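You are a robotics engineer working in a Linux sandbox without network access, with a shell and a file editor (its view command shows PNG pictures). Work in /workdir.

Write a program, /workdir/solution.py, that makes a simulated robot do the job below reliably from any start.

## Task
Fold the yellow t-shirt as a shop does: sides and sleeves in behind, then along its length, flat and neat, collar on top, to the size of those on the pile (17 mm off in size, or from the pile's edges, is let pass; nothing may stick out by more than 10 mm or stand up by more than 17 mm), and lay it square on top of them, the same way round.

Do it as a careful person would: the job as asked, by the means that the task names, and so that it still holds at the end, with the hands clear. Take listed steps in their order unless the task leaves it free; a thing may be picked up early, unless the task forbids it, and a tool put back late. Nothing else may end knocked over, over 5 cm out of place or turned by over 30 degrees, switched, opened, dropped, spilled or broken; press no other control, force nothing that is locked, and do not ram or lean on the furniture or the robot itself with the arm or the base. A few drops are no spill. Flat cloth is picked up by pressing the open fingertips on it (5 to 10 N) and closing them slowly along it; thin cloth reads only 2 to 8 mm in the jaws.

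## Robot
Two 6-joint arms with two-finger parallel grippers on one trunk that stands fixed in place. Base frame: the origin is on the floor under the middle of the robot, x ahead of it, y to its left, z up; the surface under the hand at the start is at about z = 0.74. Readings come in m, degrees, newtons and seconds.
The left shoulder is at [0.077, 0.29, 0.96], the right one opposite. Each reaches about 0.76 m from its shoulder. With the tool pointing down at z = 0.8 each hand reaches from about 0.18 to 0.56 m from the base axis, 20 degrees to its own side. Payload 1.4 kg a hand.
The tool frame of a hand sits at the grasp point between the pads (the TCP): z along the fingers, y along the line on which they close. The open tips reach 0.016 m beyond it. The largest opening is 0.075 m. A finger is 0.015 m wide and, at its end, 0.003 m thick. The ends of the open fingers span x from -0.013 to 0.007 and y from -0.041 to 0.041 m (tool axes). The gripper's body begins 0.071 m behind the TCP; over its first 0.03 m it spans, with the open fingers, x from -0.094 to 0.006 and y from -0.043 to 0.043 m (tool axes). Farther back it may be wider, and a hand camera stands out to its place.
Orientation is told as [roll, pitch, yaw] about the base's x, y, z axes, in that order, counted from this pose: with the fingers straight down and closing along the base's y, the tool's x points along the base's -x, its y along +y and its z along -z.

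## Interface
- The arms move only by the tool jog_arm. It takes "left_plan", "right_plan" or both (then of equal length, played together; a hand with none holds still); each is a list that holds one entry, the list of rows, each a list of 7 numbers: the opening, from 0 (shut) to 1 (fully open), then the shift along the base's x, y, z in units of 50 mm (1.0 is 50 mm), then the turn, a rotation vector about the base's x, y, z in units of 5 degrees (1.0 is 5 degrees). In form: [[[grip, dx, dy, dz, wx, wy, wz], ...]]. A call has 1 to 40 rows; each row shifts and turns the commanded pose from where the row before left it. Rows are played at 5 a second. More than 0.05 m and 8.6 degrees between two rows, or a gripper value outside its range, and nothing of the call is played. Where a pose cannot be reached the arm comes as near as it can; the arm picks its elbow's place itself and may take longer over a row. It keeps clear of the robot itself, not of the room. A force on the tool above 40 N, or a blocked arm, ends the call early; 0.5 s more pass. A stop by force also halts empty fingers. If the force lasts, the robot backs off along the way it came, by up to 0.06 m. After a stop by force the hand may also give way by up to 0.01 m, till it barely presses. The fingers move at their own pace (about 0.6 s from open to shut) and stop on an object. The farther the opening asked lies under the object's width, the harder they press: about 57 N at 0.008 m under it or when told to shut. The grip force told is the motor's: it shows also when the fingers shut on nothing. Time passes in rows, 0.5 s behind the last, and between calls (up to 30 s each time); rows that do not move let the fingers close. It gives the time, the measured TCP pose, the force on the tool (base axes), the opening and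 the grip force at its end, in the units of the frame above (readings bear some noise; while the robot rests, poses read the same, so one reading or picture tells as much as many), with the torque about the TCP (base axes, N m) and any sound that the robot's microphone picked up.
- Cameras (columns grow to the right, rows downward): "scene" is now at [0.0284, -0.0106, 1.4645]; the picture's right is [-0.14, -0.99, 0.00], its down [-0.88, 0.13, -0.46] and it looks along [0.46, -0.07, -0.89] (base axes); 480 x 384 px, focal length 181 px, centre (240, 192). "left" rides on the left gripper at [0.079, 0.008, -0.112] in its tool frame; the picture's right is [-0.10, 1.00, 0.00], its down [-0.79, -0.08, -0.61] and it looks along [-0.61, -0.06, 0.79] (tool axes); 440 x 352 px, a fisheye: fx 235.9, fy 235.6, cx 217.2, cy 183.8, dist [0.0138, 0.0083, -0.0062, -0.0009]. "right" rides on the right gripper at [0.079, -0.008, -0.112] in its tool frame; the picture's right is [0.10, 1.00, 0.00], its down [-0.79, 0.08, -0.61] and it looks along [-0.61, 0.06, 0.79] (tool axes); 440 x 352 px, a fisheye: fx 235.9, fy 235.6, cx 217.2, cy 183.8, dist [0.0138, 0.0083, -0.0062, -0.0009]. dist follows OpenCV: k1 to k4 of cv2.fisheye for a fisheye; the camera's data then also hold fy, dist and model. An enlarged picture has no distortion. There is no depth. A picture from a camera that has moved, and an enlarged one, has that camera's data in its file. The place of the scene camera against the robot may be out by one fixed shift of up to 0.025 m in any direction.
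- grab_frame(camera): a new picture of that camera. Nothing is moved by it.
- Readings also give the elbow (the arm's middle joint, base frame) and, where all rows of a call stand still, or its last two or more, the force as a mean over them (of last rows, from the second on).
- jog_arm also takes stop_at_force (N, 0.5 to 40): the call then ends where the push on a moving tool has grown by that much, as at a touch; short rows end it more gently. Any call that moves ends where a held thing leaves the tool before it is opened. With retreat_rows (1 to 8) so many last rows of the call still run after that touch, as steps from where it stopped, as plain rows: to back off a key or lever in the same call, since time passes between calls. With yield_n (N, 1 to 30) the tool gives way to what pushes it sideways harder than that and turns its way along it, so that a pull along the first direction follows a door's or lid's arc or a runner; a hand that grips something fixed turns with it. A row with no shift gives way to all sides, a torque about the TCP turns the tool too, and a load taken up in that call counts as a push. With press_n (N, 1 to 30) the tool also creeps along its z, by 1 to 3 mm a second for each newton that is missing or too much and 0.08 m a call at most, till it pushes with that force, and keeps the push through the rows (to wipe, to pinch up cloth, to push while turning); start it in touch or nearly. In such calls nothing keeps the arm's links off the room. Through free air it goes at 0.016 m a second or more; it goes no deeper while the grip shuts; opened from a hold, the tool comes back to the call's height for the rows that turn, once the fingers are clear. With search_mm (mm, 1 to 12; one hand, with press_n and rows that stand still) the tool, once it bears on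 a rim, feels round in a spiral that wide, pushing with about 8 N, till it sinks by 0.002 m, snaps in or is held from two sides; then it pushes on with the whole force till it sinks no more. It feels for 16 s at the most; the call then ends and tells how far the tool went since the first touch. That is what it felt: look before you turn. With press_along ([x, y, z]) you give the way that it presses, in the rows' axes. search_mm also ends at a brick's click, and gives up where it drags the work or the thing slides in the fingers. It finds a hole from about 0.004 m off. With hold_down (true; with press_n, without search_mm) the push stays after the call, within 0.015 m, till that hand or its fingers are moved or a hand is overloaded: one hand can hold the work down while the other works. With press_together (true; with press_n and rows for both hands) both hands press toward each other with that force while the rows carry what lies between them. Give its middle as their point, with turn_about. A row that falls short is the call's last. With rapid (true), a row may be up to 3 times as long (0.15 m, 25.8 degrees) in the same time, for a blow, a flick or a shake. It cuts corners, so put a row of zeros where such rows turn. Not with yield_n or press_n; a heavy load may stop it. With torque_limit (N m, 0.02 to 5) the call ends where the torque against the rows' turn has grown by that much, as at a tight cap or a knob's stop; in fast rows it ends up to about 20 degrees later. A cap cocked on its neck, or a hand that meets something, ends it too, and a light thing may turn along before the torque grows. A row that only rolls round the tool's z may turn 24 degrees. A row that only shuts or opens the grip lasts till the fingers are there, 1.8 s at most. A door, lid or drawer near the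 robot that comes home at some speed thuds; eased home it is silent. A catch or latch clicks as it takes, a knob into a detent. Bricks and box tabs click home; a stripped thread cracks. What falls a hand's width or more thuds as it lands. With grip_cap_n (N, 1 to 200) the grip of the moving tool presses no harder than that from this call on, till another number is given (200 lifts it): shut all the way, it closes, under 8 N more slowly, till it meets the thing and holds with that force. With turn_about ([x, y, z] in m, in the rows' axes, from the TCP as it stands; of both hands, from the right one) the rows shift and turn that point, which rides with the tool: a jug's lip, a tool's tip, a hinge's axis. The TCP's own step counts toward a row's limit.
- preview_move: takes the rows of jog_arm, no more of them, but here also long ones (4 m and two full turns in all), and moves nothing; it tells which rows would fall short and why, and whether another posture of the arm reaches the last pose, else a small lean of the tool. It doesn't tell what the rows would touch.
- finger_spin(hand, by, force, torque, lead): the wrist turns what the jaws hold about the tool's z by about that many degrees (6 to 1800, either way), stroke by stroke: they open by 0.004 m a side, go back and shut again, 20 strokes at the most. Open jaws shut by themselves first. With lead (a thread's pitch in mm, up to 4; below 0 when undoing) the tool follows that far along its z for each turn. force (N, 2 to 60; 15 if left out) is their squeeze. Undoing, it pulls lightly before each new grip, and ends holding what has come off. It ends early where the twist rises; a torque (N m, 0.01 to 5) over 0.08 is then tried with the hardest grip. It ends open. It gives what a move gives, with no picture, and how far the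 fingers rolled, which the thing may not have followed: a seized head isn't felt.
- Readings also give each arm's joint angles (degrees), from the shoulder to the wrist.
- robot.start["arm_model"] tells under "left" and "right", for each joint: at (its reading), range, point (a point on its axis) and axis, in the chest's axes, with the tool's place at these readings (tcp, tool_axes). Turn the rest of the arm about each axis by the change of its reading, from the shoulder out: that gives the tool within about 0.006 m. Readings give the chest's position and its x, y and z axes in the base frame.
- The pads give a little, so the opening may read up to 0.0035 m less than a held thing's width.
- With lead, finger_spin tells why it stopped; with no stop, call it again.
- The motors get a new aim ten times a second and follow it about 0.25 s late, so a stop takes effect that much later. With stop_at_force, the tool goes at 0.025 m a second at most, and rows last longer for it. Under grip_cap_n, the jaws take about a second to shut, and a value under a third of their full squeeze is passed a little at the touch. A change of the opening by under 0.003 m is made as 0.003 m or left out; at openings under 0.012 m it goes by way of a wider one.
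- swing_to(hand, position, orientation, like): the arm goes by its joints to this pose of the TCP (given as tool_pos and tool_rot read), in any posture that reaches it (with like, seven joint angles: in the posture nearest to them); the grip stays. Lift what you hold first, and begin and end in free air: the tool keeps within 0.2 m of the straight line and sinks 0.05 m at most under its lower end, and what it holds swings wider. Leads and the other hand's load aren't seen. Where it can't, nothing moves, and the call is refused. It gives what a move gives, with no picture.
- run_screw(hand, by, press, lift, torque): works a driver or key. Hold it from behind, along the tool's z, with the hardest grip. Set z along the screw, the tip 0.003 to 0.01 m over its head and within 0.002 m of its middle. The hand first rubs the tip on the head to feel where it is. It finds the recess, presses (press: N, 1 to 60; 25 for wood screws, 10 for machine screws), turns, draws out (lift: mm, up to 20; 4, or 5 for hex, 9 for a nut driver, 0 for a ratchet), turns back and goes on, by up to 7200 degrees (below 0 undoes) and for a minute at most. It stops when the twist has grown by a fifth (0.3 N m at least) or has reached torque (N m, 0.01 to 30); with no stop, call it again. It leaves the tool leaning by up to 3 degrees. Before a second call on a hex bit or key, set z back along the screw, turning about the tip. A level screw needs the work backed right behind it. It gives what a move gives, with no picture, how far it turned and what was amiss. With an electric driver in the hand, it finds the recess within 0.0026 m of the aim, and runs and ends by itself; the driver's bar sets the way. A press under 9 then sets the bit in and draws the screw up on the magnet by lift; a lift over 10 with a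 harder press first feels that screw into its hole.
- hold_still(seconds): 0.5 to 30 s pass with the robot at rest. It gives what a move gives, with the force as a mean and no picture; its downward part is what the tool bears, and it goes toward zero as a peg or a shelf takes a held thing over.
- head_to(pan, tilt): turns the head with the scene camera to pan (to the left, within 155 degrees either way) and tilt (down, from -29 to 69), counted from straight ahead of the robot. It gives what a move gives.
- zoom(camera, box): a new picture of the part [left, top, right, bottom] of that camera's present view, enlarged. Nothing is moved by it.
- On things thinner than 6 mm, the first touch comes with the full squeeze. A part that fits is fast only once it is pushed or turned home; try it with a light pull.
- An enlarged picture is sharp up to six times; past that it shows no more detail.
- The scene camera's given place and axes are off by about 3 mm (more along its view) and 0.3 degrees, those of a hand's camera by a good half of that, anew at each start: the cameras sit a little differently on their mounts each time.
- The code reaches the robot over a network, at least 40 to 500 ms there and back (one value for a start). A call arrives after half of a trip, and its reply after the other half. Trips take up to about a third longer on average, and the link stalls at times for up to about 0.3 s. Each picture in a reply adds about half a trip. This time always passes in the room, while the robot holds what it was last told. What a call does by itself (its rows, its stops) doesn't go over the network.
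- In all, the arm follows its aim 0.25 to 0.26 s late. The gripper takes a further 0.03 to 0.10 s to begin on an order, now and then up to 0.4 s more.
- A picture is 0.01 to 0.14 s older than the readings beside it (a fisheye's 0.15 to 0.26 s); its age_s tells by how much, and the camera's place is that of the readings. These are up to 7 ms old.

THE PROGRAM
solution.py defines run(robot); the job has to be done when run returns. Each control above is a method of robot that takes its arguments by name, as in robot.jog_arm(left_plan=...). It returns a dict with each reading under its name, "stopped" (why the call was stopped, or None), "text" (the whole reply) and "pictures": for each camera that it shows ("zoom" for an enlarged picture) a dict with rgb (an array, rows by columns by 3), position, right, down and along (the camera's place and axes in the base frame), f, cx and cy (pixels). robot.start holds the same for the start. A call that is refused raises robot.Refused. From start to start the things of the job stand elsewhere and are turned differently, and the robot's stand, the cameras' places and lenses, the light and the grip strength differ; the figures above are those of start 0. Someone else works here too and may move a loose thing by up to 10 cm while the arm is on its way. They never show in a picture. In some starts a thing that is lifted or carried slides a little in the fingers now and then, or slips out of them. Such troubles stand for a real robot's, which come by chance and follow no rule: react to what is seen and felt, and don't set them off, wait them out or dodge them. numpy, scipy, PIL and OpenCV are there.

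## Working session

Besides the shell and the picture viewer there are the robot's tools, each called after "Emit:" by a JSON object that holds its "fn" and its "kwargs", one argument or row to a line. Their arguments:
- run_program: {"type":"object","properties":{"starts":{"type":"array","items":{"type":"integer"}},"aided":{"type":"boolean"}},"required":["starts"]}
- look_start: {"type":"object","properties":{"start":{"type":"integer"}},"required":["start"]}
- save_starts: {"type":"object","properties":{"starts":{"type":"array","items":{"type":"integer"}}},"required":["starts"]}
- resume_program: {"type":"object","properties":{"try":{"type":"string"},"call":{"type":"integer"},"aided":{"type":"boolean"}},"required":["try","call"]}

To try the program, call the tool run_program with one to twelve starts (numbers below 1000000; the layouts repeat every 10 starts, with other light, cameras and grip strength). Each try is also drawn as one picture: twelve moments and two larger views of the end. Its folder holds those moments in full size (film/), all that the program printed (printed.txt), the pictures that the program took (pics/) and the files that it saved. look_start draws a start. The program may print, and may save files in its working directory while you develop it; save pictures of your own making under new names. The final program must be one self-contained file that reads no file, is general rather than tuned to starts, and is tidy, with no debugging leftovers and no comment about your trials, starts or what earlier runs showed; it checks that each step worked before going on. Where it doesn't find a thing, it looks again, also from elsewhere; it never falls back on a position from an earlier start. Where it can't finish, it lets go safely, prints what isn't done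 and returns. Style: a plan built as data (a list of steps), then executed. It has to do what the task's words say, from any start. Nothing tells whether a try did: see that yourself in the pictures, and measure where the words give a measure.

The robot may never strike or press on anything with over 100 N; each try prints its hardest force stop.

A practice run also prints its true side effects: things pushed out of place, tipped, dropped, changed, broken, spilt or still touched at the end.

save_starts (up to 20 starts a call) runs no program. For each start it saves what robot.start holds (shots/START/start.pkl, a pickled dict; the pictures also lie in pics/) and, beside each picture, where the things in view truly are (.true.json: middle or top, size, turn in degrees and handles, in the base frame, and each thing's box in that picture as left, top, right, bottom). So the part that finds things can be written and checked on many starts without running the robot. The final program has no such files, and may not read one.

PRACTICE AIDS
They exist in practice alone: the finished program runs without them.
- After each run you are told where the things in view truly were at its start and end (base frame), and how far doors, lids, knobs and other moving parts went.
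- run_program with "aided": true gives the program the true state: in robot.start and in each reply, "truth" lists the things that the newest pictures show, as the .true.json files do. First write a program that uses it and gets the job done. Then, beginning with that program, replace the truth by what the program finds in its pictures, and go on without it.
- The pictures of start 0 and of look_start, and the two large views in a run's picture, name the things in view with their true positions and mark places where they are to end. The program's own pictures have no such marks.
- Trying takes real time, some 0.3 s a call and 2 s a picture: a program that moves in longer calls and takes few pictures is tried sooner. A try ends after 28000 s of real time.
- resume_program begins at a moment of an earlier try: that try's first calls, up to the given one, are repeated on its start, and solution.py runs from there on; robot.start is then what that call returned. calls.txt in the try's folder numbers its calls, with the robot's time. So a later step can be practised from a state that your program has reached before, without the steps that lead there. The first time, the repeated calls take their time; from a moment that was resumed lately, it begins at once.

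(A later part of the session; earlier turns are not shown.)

Emit:
{"fn": "run_program", "kwargs": {
  "starts": [1010,1011,1012,1013,1014,1015,1016,1017,1018,1019,1020,1021],
  "aided": true
}}

```text
start 1010: the program ran to its end; ended at 196 s after 95 calls; force stops 0; side effects: none; picture: runs/029_start1010/film.png
truly, at the start (base frame, m): yellow t-shirt middle [0.549, -0.022, 0.742], its own corners (two of the hem, then the upper outer ends) [[0.32, -0.191, 0.742], [0.316, 0.142, 0.742], [0.661, 0.232, 0.743], [0.667, -0.273, 0.743]], the middle of its top edge [0.752, -0.019, 0.742], 100% lying open; folded green t-shirt middle [0.484, -0.418, 0.78], turned -74.0 degrees; folded blue t-shirt middle [0.493, -0.406, 0.759], turned -76.0 degrees; linen board middle [0.487, -0.412, 0.744], turned -75.0 degrees
truly, at the end (base frame, m): yellow t-shirt middle [0.474, -0.418, 0.804], its own corners (two of the hem, then the upper outer ends) [[0.523, -0.298, 0.792], [0.608, -0.473, 0.794], [0.547, -0.443, 0.796], [0.504, -0.347, 0.811]], the middle of its top edge [0.574, -0.378, 0.792], 30% lying open; folded green t-shirt middle [0.489, -0.417, 0.78], turned -71.0 degrees; folded blue t-shirt middle [0.498, -0.407, 0.759], turned -74.0 degrees; linen board middle [0.492, -0.411, 0.744], turned -73.0 degrees
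While trying to fold the hem up to the shoulders: a move ended early (out of reach).

start 1011: the program ran to its end; ended at 268 s after 104 calls; force stops 0; side effects: none; picture: runs/029_start1011/film.png
truly, at the start (base frame, m): yellow t-shirt middle [0.525, 0.045, 0.742], its own corners (two of the hem, then the upper outer ends) [[0.255, -0.048, 0.742], [0.35, 0.271, 0.742], [0.707, 0.255, 0.743], [0.563, -0.229, 0.743]], the middle of its top edge [0.719, -0.012, 0.742], 100% lying open; folded green t-shirt middle [0.436, -0.368, 0.78], turned -77.0 degrees; folded blue t-shirt middle [0.447, -0.356, 0.759], turned -79.0 degrees; linen board middle [0.44, -0.363, 0.744], turned -78.0 degrees
truly, at the end (base frame, m): yellow t-shirt middle [0.427, -0.365, 0.806], its own corners (two of the hem, then the upper outer ends) [[0.501, -0.258, 0.796], [0.531, -0.382, 0.795], [0.467, -0.314, 0.808], [0.467, -0.373, 0.802]], the middle of its top edge [0.526, -0.328, 0.792], 27% lying open; folded green t-shirt middle [0.44, -0.363, 0.78], turned -75.0 degrees; folded blue t-shirt middle [0.45, -0.351, 0.759], turned -77.0 degrees; linen board middle [0.444, -0.358, 0.744], turned -76.0 degrees
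While trying to turn the collar towards the robot: the left hand does not find the shirt where it was seen.

start 1012: the program ran to its end; ended at 271 s after 108 calls; force stops 0; side effects: none; picture: runs/029_start1012/film.png
truly, at the start (base frame, m): yellow t-shirt middle [0.525, 0.061, 0.742], its own corners (two of the hem, then the upper outer ends) [[0.25, -0.014, 0.742], [0.366, 0.298, 0.742], [0.721, 0.257, 0.743], [0.544, -0.216, 0.743]], the middle of its top edge [0.715, -0.01, 0.742], 100% lying open; folded green t-shirt middle [0.503, -0.437, 0.78], turned -70.0 degrees; folded blue t-shirt middle [0.511, -0.427, 0.759], turned -73.0 degrees; linen board middle [0.506, -0.431, 0.744], turned -71.0 degrees
truly, at the end (base frame, m): yellow t-shirt middle [0.492, -0.449, 0.803], its own corners (two of the hem, then the upper outer ends) [[0.568, -0.317, 0.793], [0.595, -0.449, 0.801], [0.558, -0.473, 0.809], [0.529, -0.396, 0.796]], the middle of its top edge [0.586, -0.408, 0.798], 29% lying open; folded green t-shirt middle [0.506, -0.441, 0.78], turned -67.0 degrees; folded blue t-shirt middle [0.514, -0.433, 0.759], turned -70.0 degrees; linen board middle [0.509, -0.435, 0.744], turned -69.0 degrees
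While trying to fold the hem up to the shoulders: a move ended early (out of reach).

start 1013: the program ran to its end; ended at 161 s after 99 calls; force stops 0; side effects: shirt board was pushed out of place; picture: runs/029_start1013/film.png
truly, at the start (base frame, m): yellow t-shirt middle [0.497, 0.123, 0.742], its own corners (two of the hem, then the upper outer ends) [[0.274, -0.055, 0.742], [0.257, 0.278, 0.742], [0.599, 0.381, 0.743], [0.625, -0.123, 0.743]], the middle of its top edge [0.7, 0.134, 0.742], 100% lying open; folded green t-shirt middle [0.45, -0.359, 0.78], turned -103.0 degrees; folded blue t-shirt middle [0.46, -0.36, 0.759], turned -105.0 degrees; linen board middle [0.456, -0.356, 0.744], turned -104.0 degrees
truly, at the end (base frame, m): yellow t-shirt middle [0.396, 0.127, 0.752], its own corners (two of the hem, then the upper outer ends) [[0.282, 0.18, 0.751], [0.283, 0.11, 0.742], [0.38, 0.168, 0.753], [0.367, 0.109, 0.76]], the middle of its top edge [0.295, 0.12, 0.742], 25% lying open; folded green t-shirt middle [0.467, -0.214, 0.78], turned -90.0 degrees; folded blue t-shirt middle [0.477, -0.211, 0.759], turned -93.0 degrees; linen board middle [0.472, -0.209, 0.744], turned -91.0 degrees
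While trying to lay the shirt on the pile: the right hand cannot reach [0.8 0.  0.9].
While trying to lay the shirt on the pile: the right hand cannot reach [ 0.8 -0.2  0.9].
While trying to lay the shirt on the pile: the right hand cannot reach [ 0.8 -0.2  0.9].
While trying to lay the shirt on the pile: the right hand cannot reach [ 0.8 -0.2  0.9].
FAULT 10 the shirt is not on the pile

start 1014: the program ran to its end; ended at 202 s after 92 calls; force stops 0; side effects: none; picture: runs/029_start1014/film.png
truly, at the start (base frame, m): yellow t-shirt middle [0.497, 0.01, 0.742], its own corners (two of the hem, then the upper outer ends) [[0.29, -0.186, 0.742], [0.245, 0.144, 0.742], [0.577, 0.275, 0.743], [0.645, -0.225, 0.743]], the middle of its top edge [0.698, 0.037, 0.742], 100% lying open; folded green t-shirt middle [0.469, -0.4, 0.78], turned -98.0 degrees; folded blue t-shirt middle [0.479, -0.404, 0.759], turned -100.0 degrees; linen board middle [0.475, -0.396, 0.744], turned -99.0 degrees
truly, at the end (base frame, m): yellow t-shirt middle [0.466, -0.396, 0.803], its own corners (two of the hem, then the upper outer ends) [[0.573, -0.354, 0.797], [0.557, -0.499, 0.788], [0.512, -0.45, 0.796], [0.519, -0.356, 0.805]], the middle of its top edge [0.575, -0.389, 0.796], 30% lying open; folded green t-shirt middle [0.475, -0.395, 0.78], turned -95.0 degrees; folded blue t-shirt middle [0.485, -0.397, 0.759], turned -97.0 degrees; linen board middle [0.481, -0.391, 0.744], turned -96.0 degrees

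start 1015: the program ran to its end; ended at 224 s after 106 calls; force stops 0; side effects: none; picture: runs/029_start1015/film.png
truly, at the start (base frame, m): yellow t-shirt middle [0.465, 0.051, 0.742], its own corners (two of the hem, then the upper outer ends) [[0.186, -0.008, 0.742], [0.32, 0.296, 0.742], [0.671, 0.235, 0.743], [0.468, -0.227, 0.743]], the middle of its top edge [0.65, -0.031, 0.742], 100% lying open; folded green t-shirt middle [0.433, -0.383, 0.78], turned -89.0 degrees; folded blue t-shirt middle [0.443, -0.379, 0.759], turned -91.0 degrees; linen board middle [0.438, -0.378, 0.744], turned -90.0 degrees
truly, at the end (base frame, m): yellow t-shirt middle [0.429, -0.382, 0.805], its own corners (two of the hem, then the upper outer ends) [[0.525, -0.301, 0.796], [0.525, -0.41, 0.795], [0.481, -0.423, 0.801], [0.476, -0.332, 0.806]], the middle of its top edge [0.54, -0.365, 0.792], 28% lying open; folded green t-shirt middle [0.442, -0.383, 0.78], turned -86.0 degrees; folded blue t-shirt middle [0.454, -0.376, 0.759], turned -88.0 degrees; linen board middle [0.447, -0.377, 0.744], turned -87.0 degrees

start 1016: the program ran to its end; ended at 70 s after 44 calls; force stops 0; side effects: none; picture: runs/029_start1016/film.png
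truly, at the start (base frame, m): yellow t-shirt middle [0.473, 0.041, 0.742], its own corners (two of the hem, then the upper outer ends) [[0.267, -0.157, 0.742], [0.22, 0.173, 0.742], [0.551, 0.307, 0.743], [0.622, -0.193, 0.743]], the middle of its top edge [0.674, 0.07, 0.742], 100% lying open; folded green t-shirt middle [0.513, -0.392, 0.78], turned -93.0 degrees; folded blue t-shirt middle [0.523, -0.392, 0.759], turned -96.0 degrees; linen board middle [0.519, -0.388, 0.744], turned -94.0 degrees
truly, at the end (base frame, m): yellow t-shirt middle [0.462, 0.087, 0.742], its own corners (two of the hem, then the upper outer ends) [[0.645, -0.129, 0.742], [0.318, -0.157, 0.742], [0.204, 0.178, 0.742], [0.702, 0.222, 0.742]], the middle of its top edge [0.445, 0.288, 0.742], 100% lying open; folded green t-shirt middle [0.513, -0.392, 0.78], turned -93.0 degrees; folded blue t-shirt middle [0.523, -0.392, 0.759], turned -96.0 degrees; linen board middle [0.519, -0.388, 0.744], turned -94.0 degrees
While trying to fold the near side in: a move ended early (out of reach).
While trying to fold the near side in: a move ended early (out of reach).
While trying to fold the near side in: a move ended early (out of reach).
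While trying to fold the near side in: a move ended early (out of reach).
FAULT 3 the left side is not folded

start 1017: the program ran to its end; ended at 246 s after 110 calls; force stops 0; side effects: none; picture: runs/029_start1017/film.png
truly, at the start (base frame, m): yellow t-shirt middle [0.481, 0.055, 0.742], its own corners (two of the hem, then the upper outer ends) [[0.239, -0.095, 0.742], [0.262, 0.237, 0.742], [0.613, 0.298, 0.743], [0.578, -0.205, 0.743]], the middle of its top edge [0.683, 0.041, 0.742], 100% lying open; folded green t-shirt middle [0.473, -0.439, 0.78], turned -120.0 degrees; folded blue t-shirt middle [0.482, -0.436, 0.759], turned -122.0 degrees; linen board middle [0.48, -0.438, 0.744], turned -121.0 degrees
truly, at the end (base frame, m): yellow t-shirt middle [0.486, -0.441, 0.802], its own corners (two of the hem, then the upper outer ends) [[0.612, -0.404, 0.799], [0.578, -0.524, 0.796], [0.518, -0.501, 0.8], [0.553, -0.422, 0.802]], the middle of its top edge [0.585, -0.475, 0.795], 29% lying open; folded green t-shirt middle [0.497, -0.439, 0.78], turned -103.0 degrees; folded blue t-shirt middle [0.507, -0.44, 0.759], turned -105.0 degrees; linen board middle [0.507, -0.431, 0.744], turned -103.0 degrees
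FAULT 11 the pile is not back in its place

start 1018: the program ran to its end; ended at 231 s after 99 calls; force stops 0; side effects: none; picture: runs/029_start1018/film.png
truly, at the start (base frame, m): yellow t-shirt middle [0.513, 0.041, 0.742], its own corners (two of the hem, then the upper outer ends) [[0.239, -0.039, 0.742], [0.35, 0.275, 0.742], [0.705, 0.24, 0.743], [0.537, -0.235, 0.743]], the middle of its top edge [0.704, -0.027, 0.742], 100% lying open; folded green t-shirt middle [0.412, -0.434, 0.78], turned -89.0 degrees; folded blue t-shirt middle [0.422, -0.43, 0.759], turned -92.0 degrees; linen board middle [0.417, -0.429, 0.744], turned -91.0 degrees
truly, at the end (base frame, m): yellow t-shirt middle [0.406, -0.431, 0.805], its own corners (two of the hem, then the upper outer ends) [[0.495, -0.356, 0.798], [0.497, -0.47, 0.796], [0.475, -0.477, 0.812], [0.45, -0.383, 0.808]], the middle of its top edge [0.514, -0.408, 0.792], 28% lying open; folded green t-shirt middle [0.42, -0.431, 0.78], turned -87.0 degrees; folded blue t-shirt middle [0.432, -0.425, 0.759], turned -89.0 degrees; linen board middle [0.425, -0.426, 0.744], turned -88.0 degrees

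start 1019: the program ran to its end; ended at 59 s after 44 calls; force stops 0; side effects: none; picture: runs/029_start1019/film.png
truly, at the start (base frame, m): yellow t-shirt middle [0.549, 0.052, 0.742], its own corners (two of the hem, then the upper outer ends) [[0.401, -0.193, 0.742], [0.27, 0.113, 0.742], [0.555, 0.329, 0.743], [0.753, -0.135, 0.743]], the middle of its top edge [0.735, 0.131, 0.742], 100% lying open; folded green t-shirt middle [0.514, -0.449, 0.78], turned -63.0 degrees; folded blue t-shirt middle [0.52, -0.445, 0.759], turned -65.0 degrees
truly, at the end (base frame, m): yellow t-shirt middle [0.452, 0.089, 0.742], its own corners (two of the hem, then the upper outer ends) [[0.632, -0.131, 0.742], [0.302, -0.152, 0.742], [0.194, 0.182, 0.742], [0.694, 0.219, 0.742]], the middle of its top edge [0.438, 0.291, 0.742], 100% lying open; folded green t-shirt middle [0.514, -0.449, 0.78], turned -63.0 degrees; folded blue t-shirt middle [0.52, -0.445, 0.759], turned -65.0 degrees; linen board middle [0.516, -0.442, 0.744], turned -64.0 degrees
While trying to fold the near side in: a move ended early (out of reach).
While trying to fold the near side in: a move ended early (out of reach).
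While trying to fold the near side in: a move ended early (out of reach).
While trying to fold the near side in: a move ended early (out of reach).
FAULT 3 the left side is not folded

start 1020: the program ran to its end; ended at 209 s after 94 calls; force stops 0; side effects: none; picture: runs/029_start1020/film.png
truly, at the start (base frame, m): yellow t-shirt middle [0.549, -0.022, 0.742], its own corners (two of the hem, then the upper outer ends) [[0.32, -0.191, 0.742], [0.316, 0.142, 0.742], [0.661, 0.232, 0.743], [0.667, -0.273, 0.743]], the middle of its top edge [0.752, -0.019, 0.742], 100% lying open; folded green t-shirt middle [0.484, -0.418, 0.78], turned -74.0 degrees; folded blue t-shirt middle [0.493, -0.406, 0.759], turned -76.0 degrees; linen board middle [0.487, -0.412, 0.744], turned -75.0 degrees
truly, at the end (base frame, m): yellow t-shirt middle [0.484, -0.433, 0.804], its own corners (two of the hem, then the upper outer ends) [[0.57, -0.344, 0.793], [0.577, -0.473, 0.797], [0.54, -0.396, 0.806], [0.543, -0.436, 0.794]], the middle of its top edge [0.599, -0.426, 0.792], 30% lying open; folded green t-shirt middle [0.487, -0.417, 0.78], turned -71.0 degrees; folded blue t-shirt middle [0.496, -0.407, 0.759], turned -73.0 degrees; linen board middle [0.491, -0.411, 0.744], turned -72.0 degrees

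start 1021: the program ran to its end; ended at 242 s after 116 calls; force stops 0; side effects: none; picture: runs/029_start1021/film.png
truly, at the start (base frame, m): yellow t-shirt middle [0.525, 0.045, 0.742], its own corners (two of the hem, then the upper outer ends) [[0.255, -0.048, 0.742], [0.35, 0.271, 0.742], [0.707, 0.255, 0.743], [0.563, -0.229, 0.743]], the middle of its top edge [0.719, -0.012, 0.742], 100% lying open; folded green t-shirt middle [0.436, -0.368, 0.78], turned -77.0 degrees; folded blue t-shirt middle [0.447, -0.356, 0.759], turned -79.0 degrees; linen board middle [0.44, -0.363, 0.744], turned -78.0 degrees
truly, at the end (base frame, m): yellow t-shirt middle [0.436, -0.368, 0.804], its own corners (two of the hem, then the upper outer ends) [[0.521, -0.269, 0.795], [0.541, -0.404, 0.809], [0.482, -0.318, 0.808], [0.481, -0.334, 0.796]], the middle of its top edge [0.539, -0.344, 0.796], 27% lying open; folded green t-shirt middle [0.446, -0.369, 0.78], turned -74.0 degrees; folded blue t-shirt middle [0.455, -0.358, 0.759], turned -76.0 degrees; linen board middle [0.449, -0.363, 0.744], turned -75.0 degrees
While trying to lay the shirt on the pile: the right hand does not find the shirt where it was seen.
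```

```bash
cd /workdir && python dev/ortho.py c=5 s=1.1 g=0 z=0.808 $(for i in 10 11 12 14 15 17 18 20 21; do ls runs/029_start10$i/s10_*_zoom.pkl | tail -1; done); for i in 10 11 12 14 15 17 18 20 21; do echo 10$i; grep -E "miss|TRUTH|IGNORED" runs/029_start10$i/log.txt | cut -c1-150; done
```

```text
(706, 1765, 3)
1010
TRUTH hemspread=22 neck-hem lateral=-45 along=-419 sides=[184. 422. 163. 422.] top=0.769
TRUTH hemspread=133 neck-hem lateral=22 along=16 sides=[200. 183. 210. 166.] top=0.783
   84 miss [-18.1   1.1] 0.7 collar,near,far,W 78.7 [-114.9   -0. ] 2.0 195.8
   86 miss [0.7 0.7] 0.4 collar,near,far,W 98.2 [-96.8  -0. ] 1.0 212.9
TRUTH hemspread=195 neck-hem lateral=-4 along=10 sides=[196. 169. 198. 212.] top=0.825
TRUTH hemspread=195 neck-hem lateral=-3 along=11 sides=[195. 170. 197. 212.] top=0.825
1011
IGNORED the right side is folded askew
IGNORED the right side is folded askew
TRUTH hemspread=30 neck-hem lateral=236 along=-352 sides=[423. 155. 431. 162.] top=0.777
TRUTH hemspread=56 neck-hem lateral=-2 along=19 sides=[218. 151. 209. 164.] top=0.777
   93 miss [-11.6   7.3] 3.8 collar,near,far,W 93.8 [-116.6   -0. ] 10.9 184.4
   95 miss [-2.5  3.3] 1.9 collar,near,far,W 100.1 [-104.9   -0. ] 5.0 199.1
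TRUTH hemspread=127 neck-hem lateral=10 along=8 sides=[177. 152. 199. 198.] top=0.83
TRUTH hemspread=128 neck-hem lateral=10 along=8 sides=[176. 153. 200. 199.] top=0.83
1012
TRUTH hemspread=26 neck-hem lateral=16 along=-420 sides=[187. 415. 153. 423.] top=0.776
TRUTH hemspread=50 neck-hem lateral=2 along=27 sides=[221. 141. 205. 175.] top=0.783
   85 miss [-24.8   7.5] 3.8 collar,near,far,W 67.1 [-116.4   -0. ] 11.2 175.7
   87 miss [0.9 6. ] 3.8 collar,near,far,W 93.5 [-91.5  -0. ] 9.3 206.9
   89 miss [1.2 0.6] -0.7 collar,near,far,W 94.2 [-91.7   1.6] -0.0 213.4
TRUTH hemspread=134 neck-hem lateral=25 along=-1 sides=[172. 186. 202. 210.] top=0.824
TRUTH hemspread=135 neck-hem lateral=25 along=-1 sides=[211. 172. 187. 203.] top=0.823
1014
IGNORED the right side is folded askew
IGNORED the right side is folded askew
TRUTH hemspread=19 neck-hem lateral=-20 along=-421 sides=[189. 420. 153. 422.] top=0.772
TRUTH hemspread=53 neck-hem lateral=-13 along=15 sides=[215. 154. 211. 177.] top=0.772
   81 miss [-14.2   1.6] 0.9 collar,near,far,W 88.9 [-117.2    0. ] 2.7 194.0
   83 miss [-2.2 -2.6] -1.4 collar,near,far,W 98.4 [-103.   -0.] -3.8 207.9
TRUTH hemspread=146 neck-hem lateral=-38 along=6 sides=[200. 172. 190. 210.] top=0.822
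TRUTH hemspread=146 neck-hem lateral=-38 along=6 sides=[201. 172. 196. 201.] top=0.822
1015
TRUTH hemspread=31 neck-hem lateral=130 along=-399 sides=[180. 422. 160. 421.] top=0.774
TRUTH hemspread=47 neck-hem lateral=2 along=12 sides=[218. 150. 199. 183.] top=0.783
   95 miss [-12.5   3.6] 1.9 collar,near,far,W 90.6 [-115.4   -0. ] 5.5 164.3
   97 miss [-1.1  2.4] 1.4 collar,near,far,W 100.8 [-102.9   -0. ] 3.6 190.3
TRUTH hemspread=109 neck-hem lateral=9 along=15 sides=[198. 167. 200. 193.] top=0.826
TRUTH hemspread=109 neck-hem lateral=10 along=15 sides=[198. 168. 200. 192.] top=0.826
1017
TRUTH hemspread=11 neck-hem lateral=-27 along=-421 sides=[181. 423. 153. 423.] top=0.774
TRUTH hemspread=38 neck-hem lateral=1 along=15 sides=[212. 174. 188. 174.] top=0.774
   81 miss [-11.3   5.4] 2.6 collar,near,far,W 93.1 [-115.8   -0. ] 7.4 193.2
   83 miss [-0.   4.2] 2.3 collar,near,far,W 104.2 [-104.4   -0. ] 6.2 211.6
   85 miss [1.7 0.4] 0.0 collar,near,far,W 107.4 [-104.     0.4] 0.5 208.4
TRUTH hemspread=124 neck-hem lateral=13 along=-6 sides=[168. 201. 207. 191.] top=0.823
1018
IGNORED the right side is folded askew
IGNORED the right side is folded askew
TRUTH hemspread=29 neck-hem lateral=191 along=-374 sides=[188. 419. 162. 421.] top=0.769
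TRUTH hemspread=56 neck-hem lateral=9 along=9 sides=[206. 178. 193. 171.] top=0.773
   88 miss [-11.8  -2.7] -1.2 collar,near,far,W 90.0 [-113.8   -0. ] -3.4 193.1
   90 miss [1.2 3.4] 1.9 collar,near,far,W 104.4 [-101.8    0. ] 5.0 201.2
TRUTH hemspread=115 neck-hem lateral=-5 along=18 sides=[202. 164. 192. 197.] top=0.824
TRUTH hemspread=114 neck-hem lateral=-5 along=18 sides=[203. 164. 192. 197.] top=0.824
1020
TRUTH hemspread=21 neck-hem lateral=-63 along=-415 sides=[183. 425. 151. 423.] top=0.773
TRUTH hemspread=52 neck-hem lateral=11 along=-1 sides=[206. 171. 199. 167.] top=0.774
   81 miss [-7.2 -1.1] -0.5 collar,near,far,W 98.1 [-112.5    0. ] -1.3 185.1
   83 miss [ 0.2 19.6] 10.7 collar,near,far,W 107.0 [-105.3    0. ] 28.9 168.2
   85 miss [  4.5 -10.5] -6.5 collar,near,far,W 112.8 [-104.4    1.2] -16.4 187.3
TRUTH hemspread=130 neck-hem lateral=19 along=24 sides=[161. 196. 215. 199.] top=0.828
TRUTH hemspread=129 neck-hem lateral=19 along=25 sides=[199. 161. 196. 214.] top=0.828
1021
IGNORED the right side is folded askew
IGNORED the right side is folded askew
TRUTH hemspread=26 neck-hem lateral=15 along=-424 sides=[137. 420. 160. 447.] top=0.778
TRUTH hemspread=71 neck-hem lateral=-9 along=18 sides=[214. 160. 207. 153.] top=0.775
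  104 miss [-14.4   4.8] 2.5 collar,near,far,W 87.2 [-115.7    0. ] 7.4 184.9
  107 miss [0.7 1.3] 0.7 collar,near,far,W 102.8 [-101.3   -0. ] 1.9 203.7
TRUTH hemspread=137 neck-hem lateral=9 along=8 sides=[202. 148. 201. 188.] top=0.826
TRUTH hemspread=136 neck-hem lateral=9 along=7 sides=[202. 150. 201. 189.] top=0.826
```

View /workdir/dev/m.png

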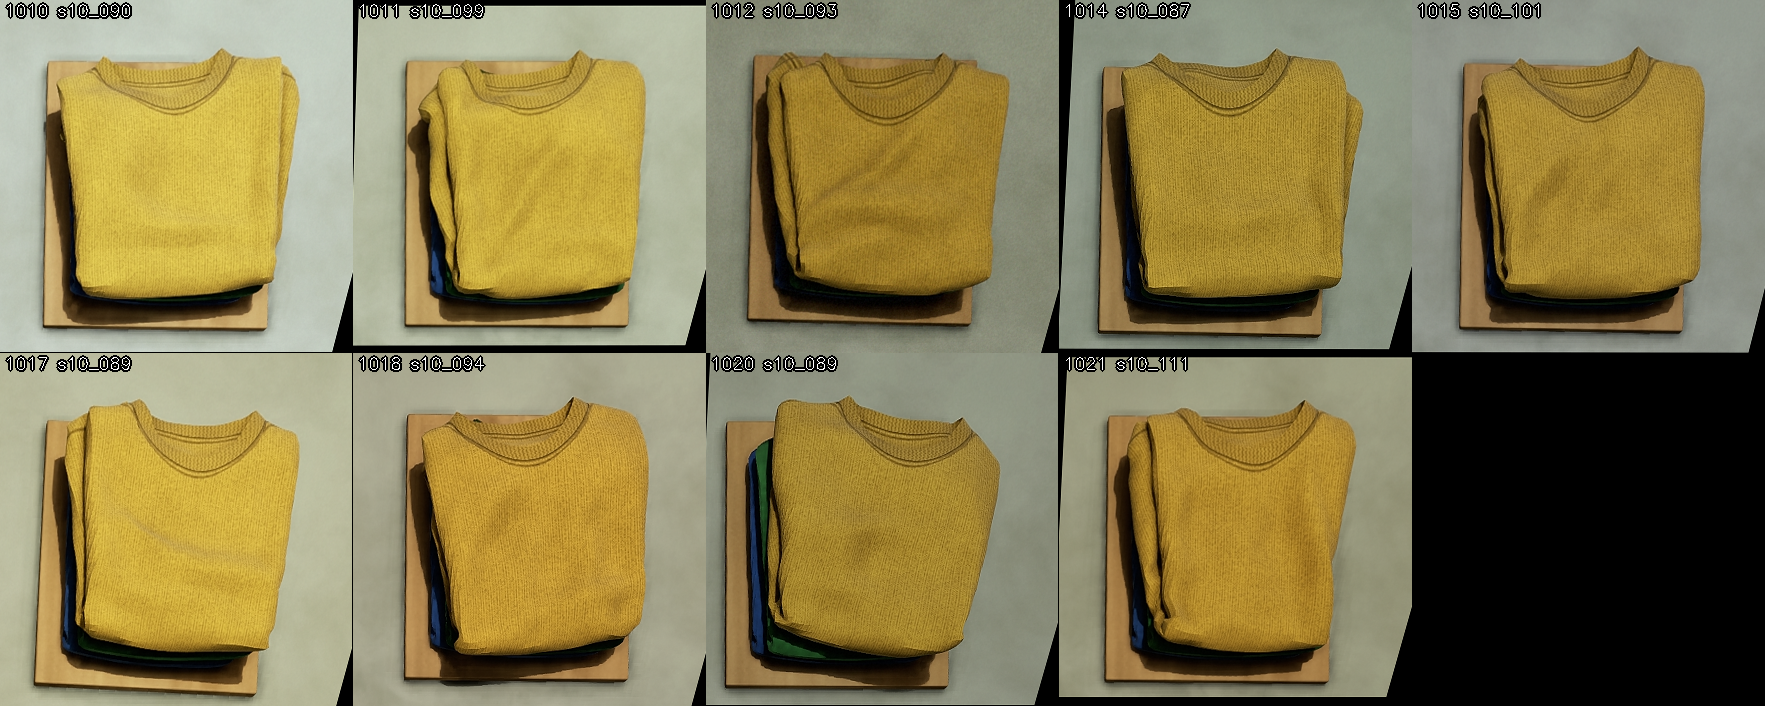

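```bash
cd /workdir; sed -n '/## 5/,/## 7/p' runs/029_start1011/log.txt | cut -c1-190; echo; sed -n '/## 7/,/## 8/p' runs/029_start1010/log.txt | cut -c1-330; echo; sed -n '/## 11/,$p' runs/029_start1017/log.txt | cut -c1-190; grep -m2 "out of reach" runs/029_start1016/log.txt | cut -c1-400
```

```text
## 5 fold the far side in
   32 hover      t=77 w=441 l p=[574 160 772] o=[-90   0   0] err=[ 1.6 -3.4  4.2] F=[0.  1.3 1.1] op=49.9 gf=0
   32 hover      t=77 w=441 r p=[ 486 -152  772] o=[90  0  0] err=[-1.7  1.3 -2.4] F=[-0.3 -1.1  2.2] op=45.1 gf=0
   33 sight r True [1.  4.5] innov [-1.1  4.3  3.6  0.   1.  -0.5] sd [1.1 1.1 2.3 0.9 0.6 0.5]
   34 sight l True [1.  0.5] innov [-1.6  0.4 -0.9  0.  -0.  -0.3] sd [1.  1.1 1.9 0.8 0.8 0.5]
   35 pinch      t=82 w=496 l p=[551 160 742] o=[-90   0   0] err=[10.5 -3.   3.6] F=[1.4 0.  7.2] op=0.0 gf=41
   35 pinch      t=82 w=496 r p=[ 466 -152  742] o=[90  0  0] err=[6.4 1.  2.3] F=[6.8 2.2 5.2] op=2.9 gf=53
   36 pinch      t=84 w=535 l p=[574 160 768] o=[-90   0  -2] err=[ 3.2 -1.5  2.5] F=[ 5.2 -2.8 -1.2] op=58.1 gf=0
   37 pinch      t=88 w=613 l p=[547 160 742] o=[-90   0  -2] err=[12.3 -3.3  3.2] F=[-0.4  1.9  9. ] op=0.0 gf=22
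   38 pinch      t=90 w=644 l p=[574 160 769] o=[-90   0  -3] err=[-0.  -4.3 -0.3] F=[17.1 -7.3 -2.7] op=65.8 gf=0
   39 pinch      t=94 w=705 l p=[543 160 742] o=[-90   0  -3] err=[14.5 -3.6  3.3] F=[ 6.4 -1.2 11.7] op=5.0 gf=10
   40 fold_side  t=98 w=744 l p=[349 168 766] o=[-90   0   0] err=[ 0.2 -0.2 -0.4] F=[-0.3  1.2  3. ] op=4.8 gf=8
   40 fold_side  t=98 w=744 r p=[ 389 -146  758] o=[90  0  0] err=[-2.1 -1.9  0. ] F=[-5.  -2.4  3. ] op=2.9 gf=53
   41 let_go     t=101 w=766 l p=[314 170 826] o=[-90   0   0] err=[ 0.  -1.6  1. ] F=[ 0.1  1.8 -5.5] op=17.8 gf=0
   41 let_go     t=101 w=766 r p=[ 354 -144  818] o=[90  0  0] err=[-0.7 -3.4  0.9] F=[-1.2 -1.7 -2.7] op=17.8 gf=0
   44 shirt c=[377.7  58.2] h=83.7 ax=86.9 left=[ 86.8 110.3] right=[78.1 53.6] W=164 L=452 res=2.4 out=4.5 in=-37.7 top 0.777
IGNORED the right side is folded askew
IGNORED the right side is folded askew
== state 5 saved at call 44
TRUTH hemspread=30 neck-hem lateral=236 along=-352 sides=[423. 155. 431. 162.] top=0.777
## 6 turn the collar towards the robot
   45 hover      t=112 w=785 l p=[371 244 795] o=[-115   20    0] err=[-1.4 -0.6  2.8] F=[-0.1  1.3  1.7] op=0.0 gf=41
   45 hover      t=112 w=785 r p=[ 351 -126  795] o=[0 0 0] err=[-1.4  0.8  1.6] F=[ 0.9 -0.5  1.7] op=0.0 gf=41
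   46 sight l False [ 0.3 46.6]
PRINT While trying to turn the collar towards the robot: the left hand does not find the shirt where it was seen.
   47 clear_hand t=114 w=790 l p=[371 244 795] o=[-115   20    0] err=[-1.9 -0.6  1.9] F=[1.4 1.4 1.9] op=18.0 gf=0
   47 clear_hand t=114 w=790 r p=[ 351 -126  795] o=[0 0 0] err=[-2.3  0.8  0.4] F=[-1.4 -1.8  1.5] op=18.0 gf=0
   50 shirt c=[378.4  57.8] h=83.6 ax=86.9 left=[ 86.6 111.6] right=[76.7 52.4] W=164 L=452 res=1.8 out=5.1 in=-22.0 top 0.777
   52 pile c=[ 313.7 -384.1] h=13.3 ax=13.8 left=[71.1 84.7] right=[91.6 97.7] end=[228.8 228.5] W=178 L=223 res=1.5 out=3.0 in=-8.6 top 0.777
   53 hover      t=127 w=806 l p=[371 244 795] o=[-115   20    0] err=[-0.  -3.3 -3.1] F=[1.5 1.2 3.3] op=0.0 gf=41
   53 hover      t=127 w=806 r p=[ 351 -126  795] o=[0 0 0] err=[-0.7  3.9 -0.7] F=[ 0.4 -0.3  1.6] op=0.0 gf=41
   54 sight l True [0.6 3.2] innov [ 2.1  4.6  0.5  0.6 -0.2 -0.1] sd [1.4 1.3 1.8 0.8 0.7 0.6]
   55 sight r True [1.  0.6] innov [-0.8  0.6  1.  -0.1 -0.1  0.5] sd [0.9 1.  1.8 0.7 0.8 0.4]
   56 slide      t=135 w=862 l p=[225   0 803] o=[-80  20   0] err=[ 5.  -0.4  1.2] F=[ 1.1 -4.8 -4.2] op=0.0 gf=40
   56 slide      t=135 w=862 r p=[601   0 803] o=[70  0  0] err=[-0.5 -3.  -8. ] F=[16.5 11.2 -2.5] op=0.0 gf=41
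   59 shirt c=[423.    8.5] h=179.1 ax=180.7 left=[79.8 89.8] right=[83.5 69. ] W=161 L=452 res=1.0 out=5.2 in=-6.3 top 0.776
== state 6 saved at call 59
## 7 fold the hem up to the shoulders

## 7 fold the hem up to the shoulders
   48 hover      t=95 w=661 l p=[644  90 843] o=[-44  33  -8] err=[ 2.3  0.8 -0.1] F=[-6.   2.5 -0.6] op=44.6 gf=0
   48 hover      t=95 w=661 r p=[646 -58 843] o=[46 33  8] err=[ 0.8 -5.2 -3.2] F=[-9.2 -3.2 -0.1] op=45.4 gf=0
   49 sight l True [1.  0.6] innov [ 1.4  0.1 -0.3  0.4 -0.3 -0.1] sd [1.8 1.3 2.  0.5 0.6 0.6]
   50 sight r True [1.  0.6] innov [-1.2  1.6 -1.  -0.1  0.2  0.3] sd [1.8 1.4 2.  0.5 0.6 0.6]
   51 pinch      t=99 w=699 l p=[630  75 744] o=[-44  33  -8] err=[10.7  6.   3.7] F=[13.5 -1.8  3.8] op=1.9 gf=47
   51 pinch      t=99 w=699 r p=[631 -44 744] o=[46 33  8] err=[ 11.8 -10.2   4. ] F=[10.   0.2  8.5] op=3.2 gf=50
   52 fold_lengt t=102 w=722 l p=[695  82 785] o=[-44  40   0] err=[ 1.1 -2.6  2.5] F=[-7.5  1.9 -2.2] op=1.9 gf=46
   52 fold_lengt t=102 w=722 r p=[698 -53 785] o=[46 40  0] err=[-1.2 -4.  -5.7] F=[-12.9  -3.5  -0.1] op=3.0 gf=50
   54 fold_lengt t=106 w=773 l p=[300  71 764] o=[-109   40   30] err=[-0.2 -0.7  1. ] F=[3.3 1.2 4.8] op=1.9 gf=46
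   54 fold_lengt t=106 w=773 r p=[306 -66 764] o=[111  40 -30] err=[-2.7 -6.  -6. ] F=[-1.  -2.  -1.6] op=3.0 gf=48
   55 let_go     t=108 w=790 l p=[267  82 824] o=[-109   40   30] err=[  8.3  -3.1 -45.5] F=[ 3.7 -1.1 -5.2] op=18.1 gf=0
   55 let_go     t=108 w=791 r p=[274 -79 824] o=[111  40 -30] err=[  2.8  -4.9 -49.6] F=[ 4.7  2.9 -6.9] op=17.8 gf=0
      ["left hand out of reach, approached as far as the arm can: row 5 (row 5: the arm would meet the robot's body; short by 0.004 m and 0.0 degrees)"]
PRINT While trying to fold the hem up to the shoulders: a move ended early (out of reach).
   56 clear_hand t=109 w=796 l p=[275  79 778] o=[-111   39   31] err=[-1.   1.7  1. ] F=[-0.8 -0.3 -4.3] op=18.1 gf=0
   56 clear_hand t=109 w=796 r p=[276 -84 774] o=[111  40 -29] err=[-3.6 -1.2 -1.8] F=[-3.1 -0.3  0.9] op=17.8 gf=0
   59 shirt c=[495.6 -10.8] h=175.9 ax=178.9 left=[ 69.1 101.5] right=[104.3  92.1] end=[218.7 225.9] W=189 L=230 res=1.3 out=8.5 in=-7.8 top 0.783
   61 pile c=[ 390.6 -440.7] h=17.5 ax=17.2 left=[79.9 85.4] right=[87.4 97.8] end=[229.2 227.3] W=180 L=224 res=1.5 out=3.3 in=-9.2 top 0.783
== state 7 saved at call 61
TRUTH hemspread=133 neck-hem lateral=22 along=16 sides=[200. 183. 210. 166.] top=0.783
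## 8 draw the folded shirt to the left

## 11 push the pile back
   90 hover      t=199 w=2035 r p=[553 -99 842] o=[ 89 -14   0] err=[1.7 1.8 0.9] F=[-0.6  0.1  1.4] op=75.0 gf=0
   91 push_board t=206 w=2061 r p=[ 564 -332  842] o=[ 61 -14   0] err=[ 2.3 -0.5  1.3] F=[15.9  1.4 -1.1] op=75.0 gf=0
   94 shirt c=[ 390.9 -402.4] h=-17.6 ax=-12.7 left=[ 30.9 117.4] right=[ 89.3 101.5] end=[221.1 238.4] W=198 L=222 res=2.1 out=8.5 in=-9.8 top 0.823
   95 hover      t=214 w=2071 r p=[ 613 -315  842] o=[ 79 -14   0] err=[1.9 0.4 5. ] F=[-5.3 -0.9  1. ] op=75.0 gf=0
   96 push_board t=218 w=2077 r p=[ 618 -363  842] o=[ 61 -14   0] err=[0.8 3.3 2.4] F=[-1.8  0.2 -3.5] op=75.0 gf=0
   99 shirt c=[ 385.8 -413.5] h=-15.8 ax=-12.8 left=[ 46.1 118.4] right=[ 72.8 100.1] end=[234.4 231.8] W=198 L=219 res=2.2 out=13.3 in=-7.0 top 0.823
  100 hover      t=226 w=2085 r p=[ 605 -320  842] o=[ 81 -14   0] err=[3.2 0.6 3.1] F=[-8.6 -2.   1.2] op=74.7 gf=0
  101 push_board t=230 w=2091 r p=[ 618 -363  842] o=[ 61 -14   0] err=[3.5 2.7 0. ] F=[-7.9 -1.3 -1.3] op=74.7 gf=0
  104 shirt c=[ 389.6 -403.4] h=-18.9 ax=-13.4 left=[ 25.4 115.7] right=[ 94.9 103.2] end=[226.7 237.5] W=199 L=220 res=2.1 out=10.3 in=-7.4 top 0.823
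  105 hover      t=238 w=2099 r p=[ 614 -321  842] o=[ 78 -14   0] err=[ 0.8  0.7 -2.7] F=[-6.  -0.9 -0.4] op=75.0 gf=0
  106 push_board t=242 w=2107 r p=[ 618 -363  842] o=[ 61 -14   0] err=[5.1 0.3 7.6] F=[15.6  1.6  0.8] op=75.0 gf=0
  109 shirt c=[ 389.2 -402.3] h=-19.2 ax=-13.5 left=[ 21.8 114.1] right=[ 98.3 104.8] end=[228.7 237.7] W=199 L=219 res=2.2 out=11.9 in=-6.0 top 0.823
FAULT the pile is not back in its place
      ["left hand out of reach, approached as far as the arm can: row 16 (row 16: the arm would meet the robot's body; short by 0.028 m and 0.0 degrees)"]
PRINT While trying to fold the near side in: a move ended early (out of reach).
```

```bash
cd /workdir && for i in 10 11 12 13 14 15 16 17 18 19 20 21; do echo "10$i: $(sed -n '/## 1 /,/## 3/p' runs/029_start10$i/log.txt | grep ' shirt c' | sed -E 's/.*(res=[0-9.]+).*/\1/' | tr '\n' ' ') | $(sed -n '/## 5/,/## 6/p' runs/029_start10$i/log.txt | grep ' shirt c' | cut -d' ' -f5- )"; done; python dev/fitview.py c=4 s=0.85 w=.52 h=.28 m=0 'runs/029_start101[0-5]/state_5.pkl' 'runs/029_start101[78]/state_5.pkl' 'runs/029_start102*/state_5.pkl'
```

```text
1010: res=2.4  | shirt c=[368.2  63. ] h=89.5 ax=89.1 left=[80.6 94.1] right=[ 82.9 103. ] W=181 L=452 res=2.3 out=4.7 in=-11.3 top 0.769
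1011: res=2.1  | shirt c=[377.7  58.2] h=83.7 ax=86.9 left=[ 86.8 110.3] right=[78.1 53.6] W=164 L=452 res=2.4 out=4.5 in=-37.7 top 0.777
1012: res=2.9  | shirt c=[345.2  49.2] h=89.1 ax=89.4 left=[80.9 99.8] right=[75.1 90.8] W=174 L=452 res=1.7 out=2.4 in=-9.8 top 0.776
1013: res=1.2  | shirt c=[372.2  59.7] h=87.8 ax=88.5 left=[ 91.9 106.2] right=[65.7 69.4] W=167 L=452 res=1.7 out=4.7 in=-17.7 top 0.779
1014: res=0.9  | shirt c=[360.5  48.1] h=89.4 ax=89.8 left=[ 73.6 101.1] right=[66.6 88.2] W=166 L=452 res=4.4 out=15.7 in=-8.0 top 0.772
1015: res=14.7 res=5.3 res=2.8  | shirt c=[367.   70.9] h=91.6 ax=92.1 left=[74.8 97.9] right=[80.2 95.2] W=175 L=452 res=2.8 out=9.0 in=-8.7 top 0.774
1016: res=1.4  | 
1017: res=1.7  | shirt c=[360.8  51.1] h=91.1 ax=91.0 left=[79.2 94.6] right=[77.3 93.2] W=173 L=452 res=1.6 out=2.7 in=-7.0 top 0.774
1018: res=5.3 res=2.9  | shirt c=[374.   57.3] h=89.2 ax=92.2 left=[ 84.5 118.4] right=[81.9 70.1] W=178 L=452 res=2.0 out=4.8 in=-15.6 top 0.769
1019: res=1.3  | 
1020: res=1.4  | shirt c=[363.9  48.9] h=91.0 ax=90.2 left=[76.8 91.8] right=[70.5 97.3] W=169 L=452 res=2.1 out=7.7 in=-8.0 top 0.773
1021: res=3.9 res=2.8  | shirt c=[402.1  45. ] h=86.0 ax=89.1 left=[ 99.8 113.6] right=[65.6 32.1] W=155 L=452 res=3.5 out=5.7 in=-28.7 top 0.778
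(714, 1768, 3)
```

View /workdir/dev/m.png

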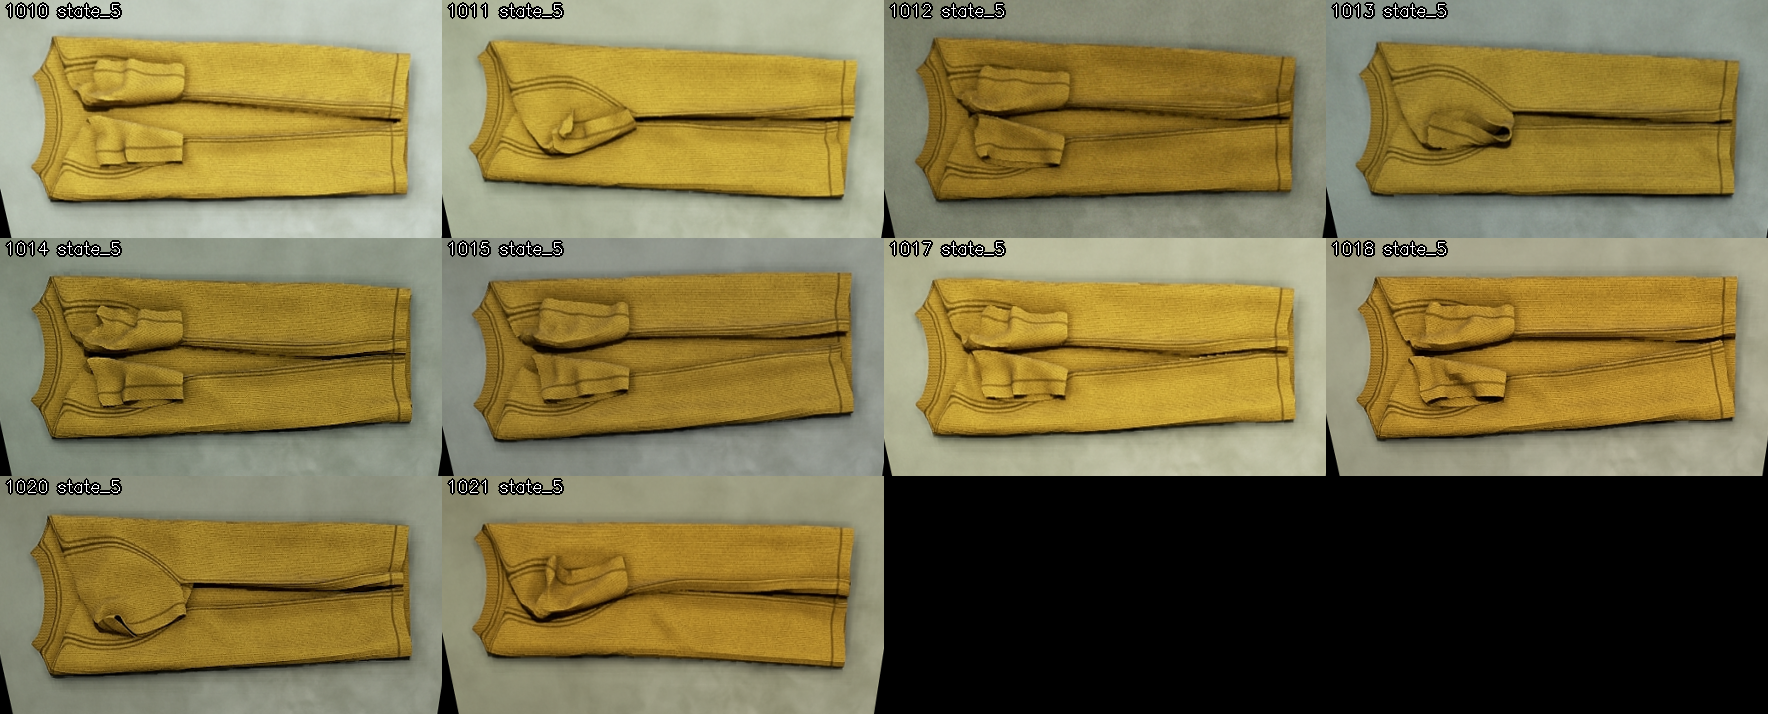

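```bash
cd /workdir; python dev/ortho.py c=5 s=1.2 w=.29 g=0 z=0.758 $(for i in 10 11 12 13 14 15 17 18 20 21; do ls runs/029_start10$i/s8_*_zoom.pkl | tail -1; done); grep -H "state 9 saved" runs/029_start10*/log.txt
```

```text
(696, 1740, 3)
runs/029_start1010/log.txt:== state 9 saved at call 77
runs/029_start1011/log.txt:== state 9 saved at call 86
runs/029_start1012/log.txt:== state 9 saved at call 78
runs/029_start1013/log.txt:== state 9 saved at call 78
runs/029_start1014/log.txt:== state 9 saved at call 74
runs/029_start1015/log.txt:== state 9 saved at call 88
runs/029_start1017/log.txt:== state 9 saved at call 74
runs/029_start1018/log.txt:== state 9 saved at call 81
runs/029_start1020/log.txt:== state 9 saved at call 74
runs/029_start1021/log.txt:== state 9 saved at call 87
```

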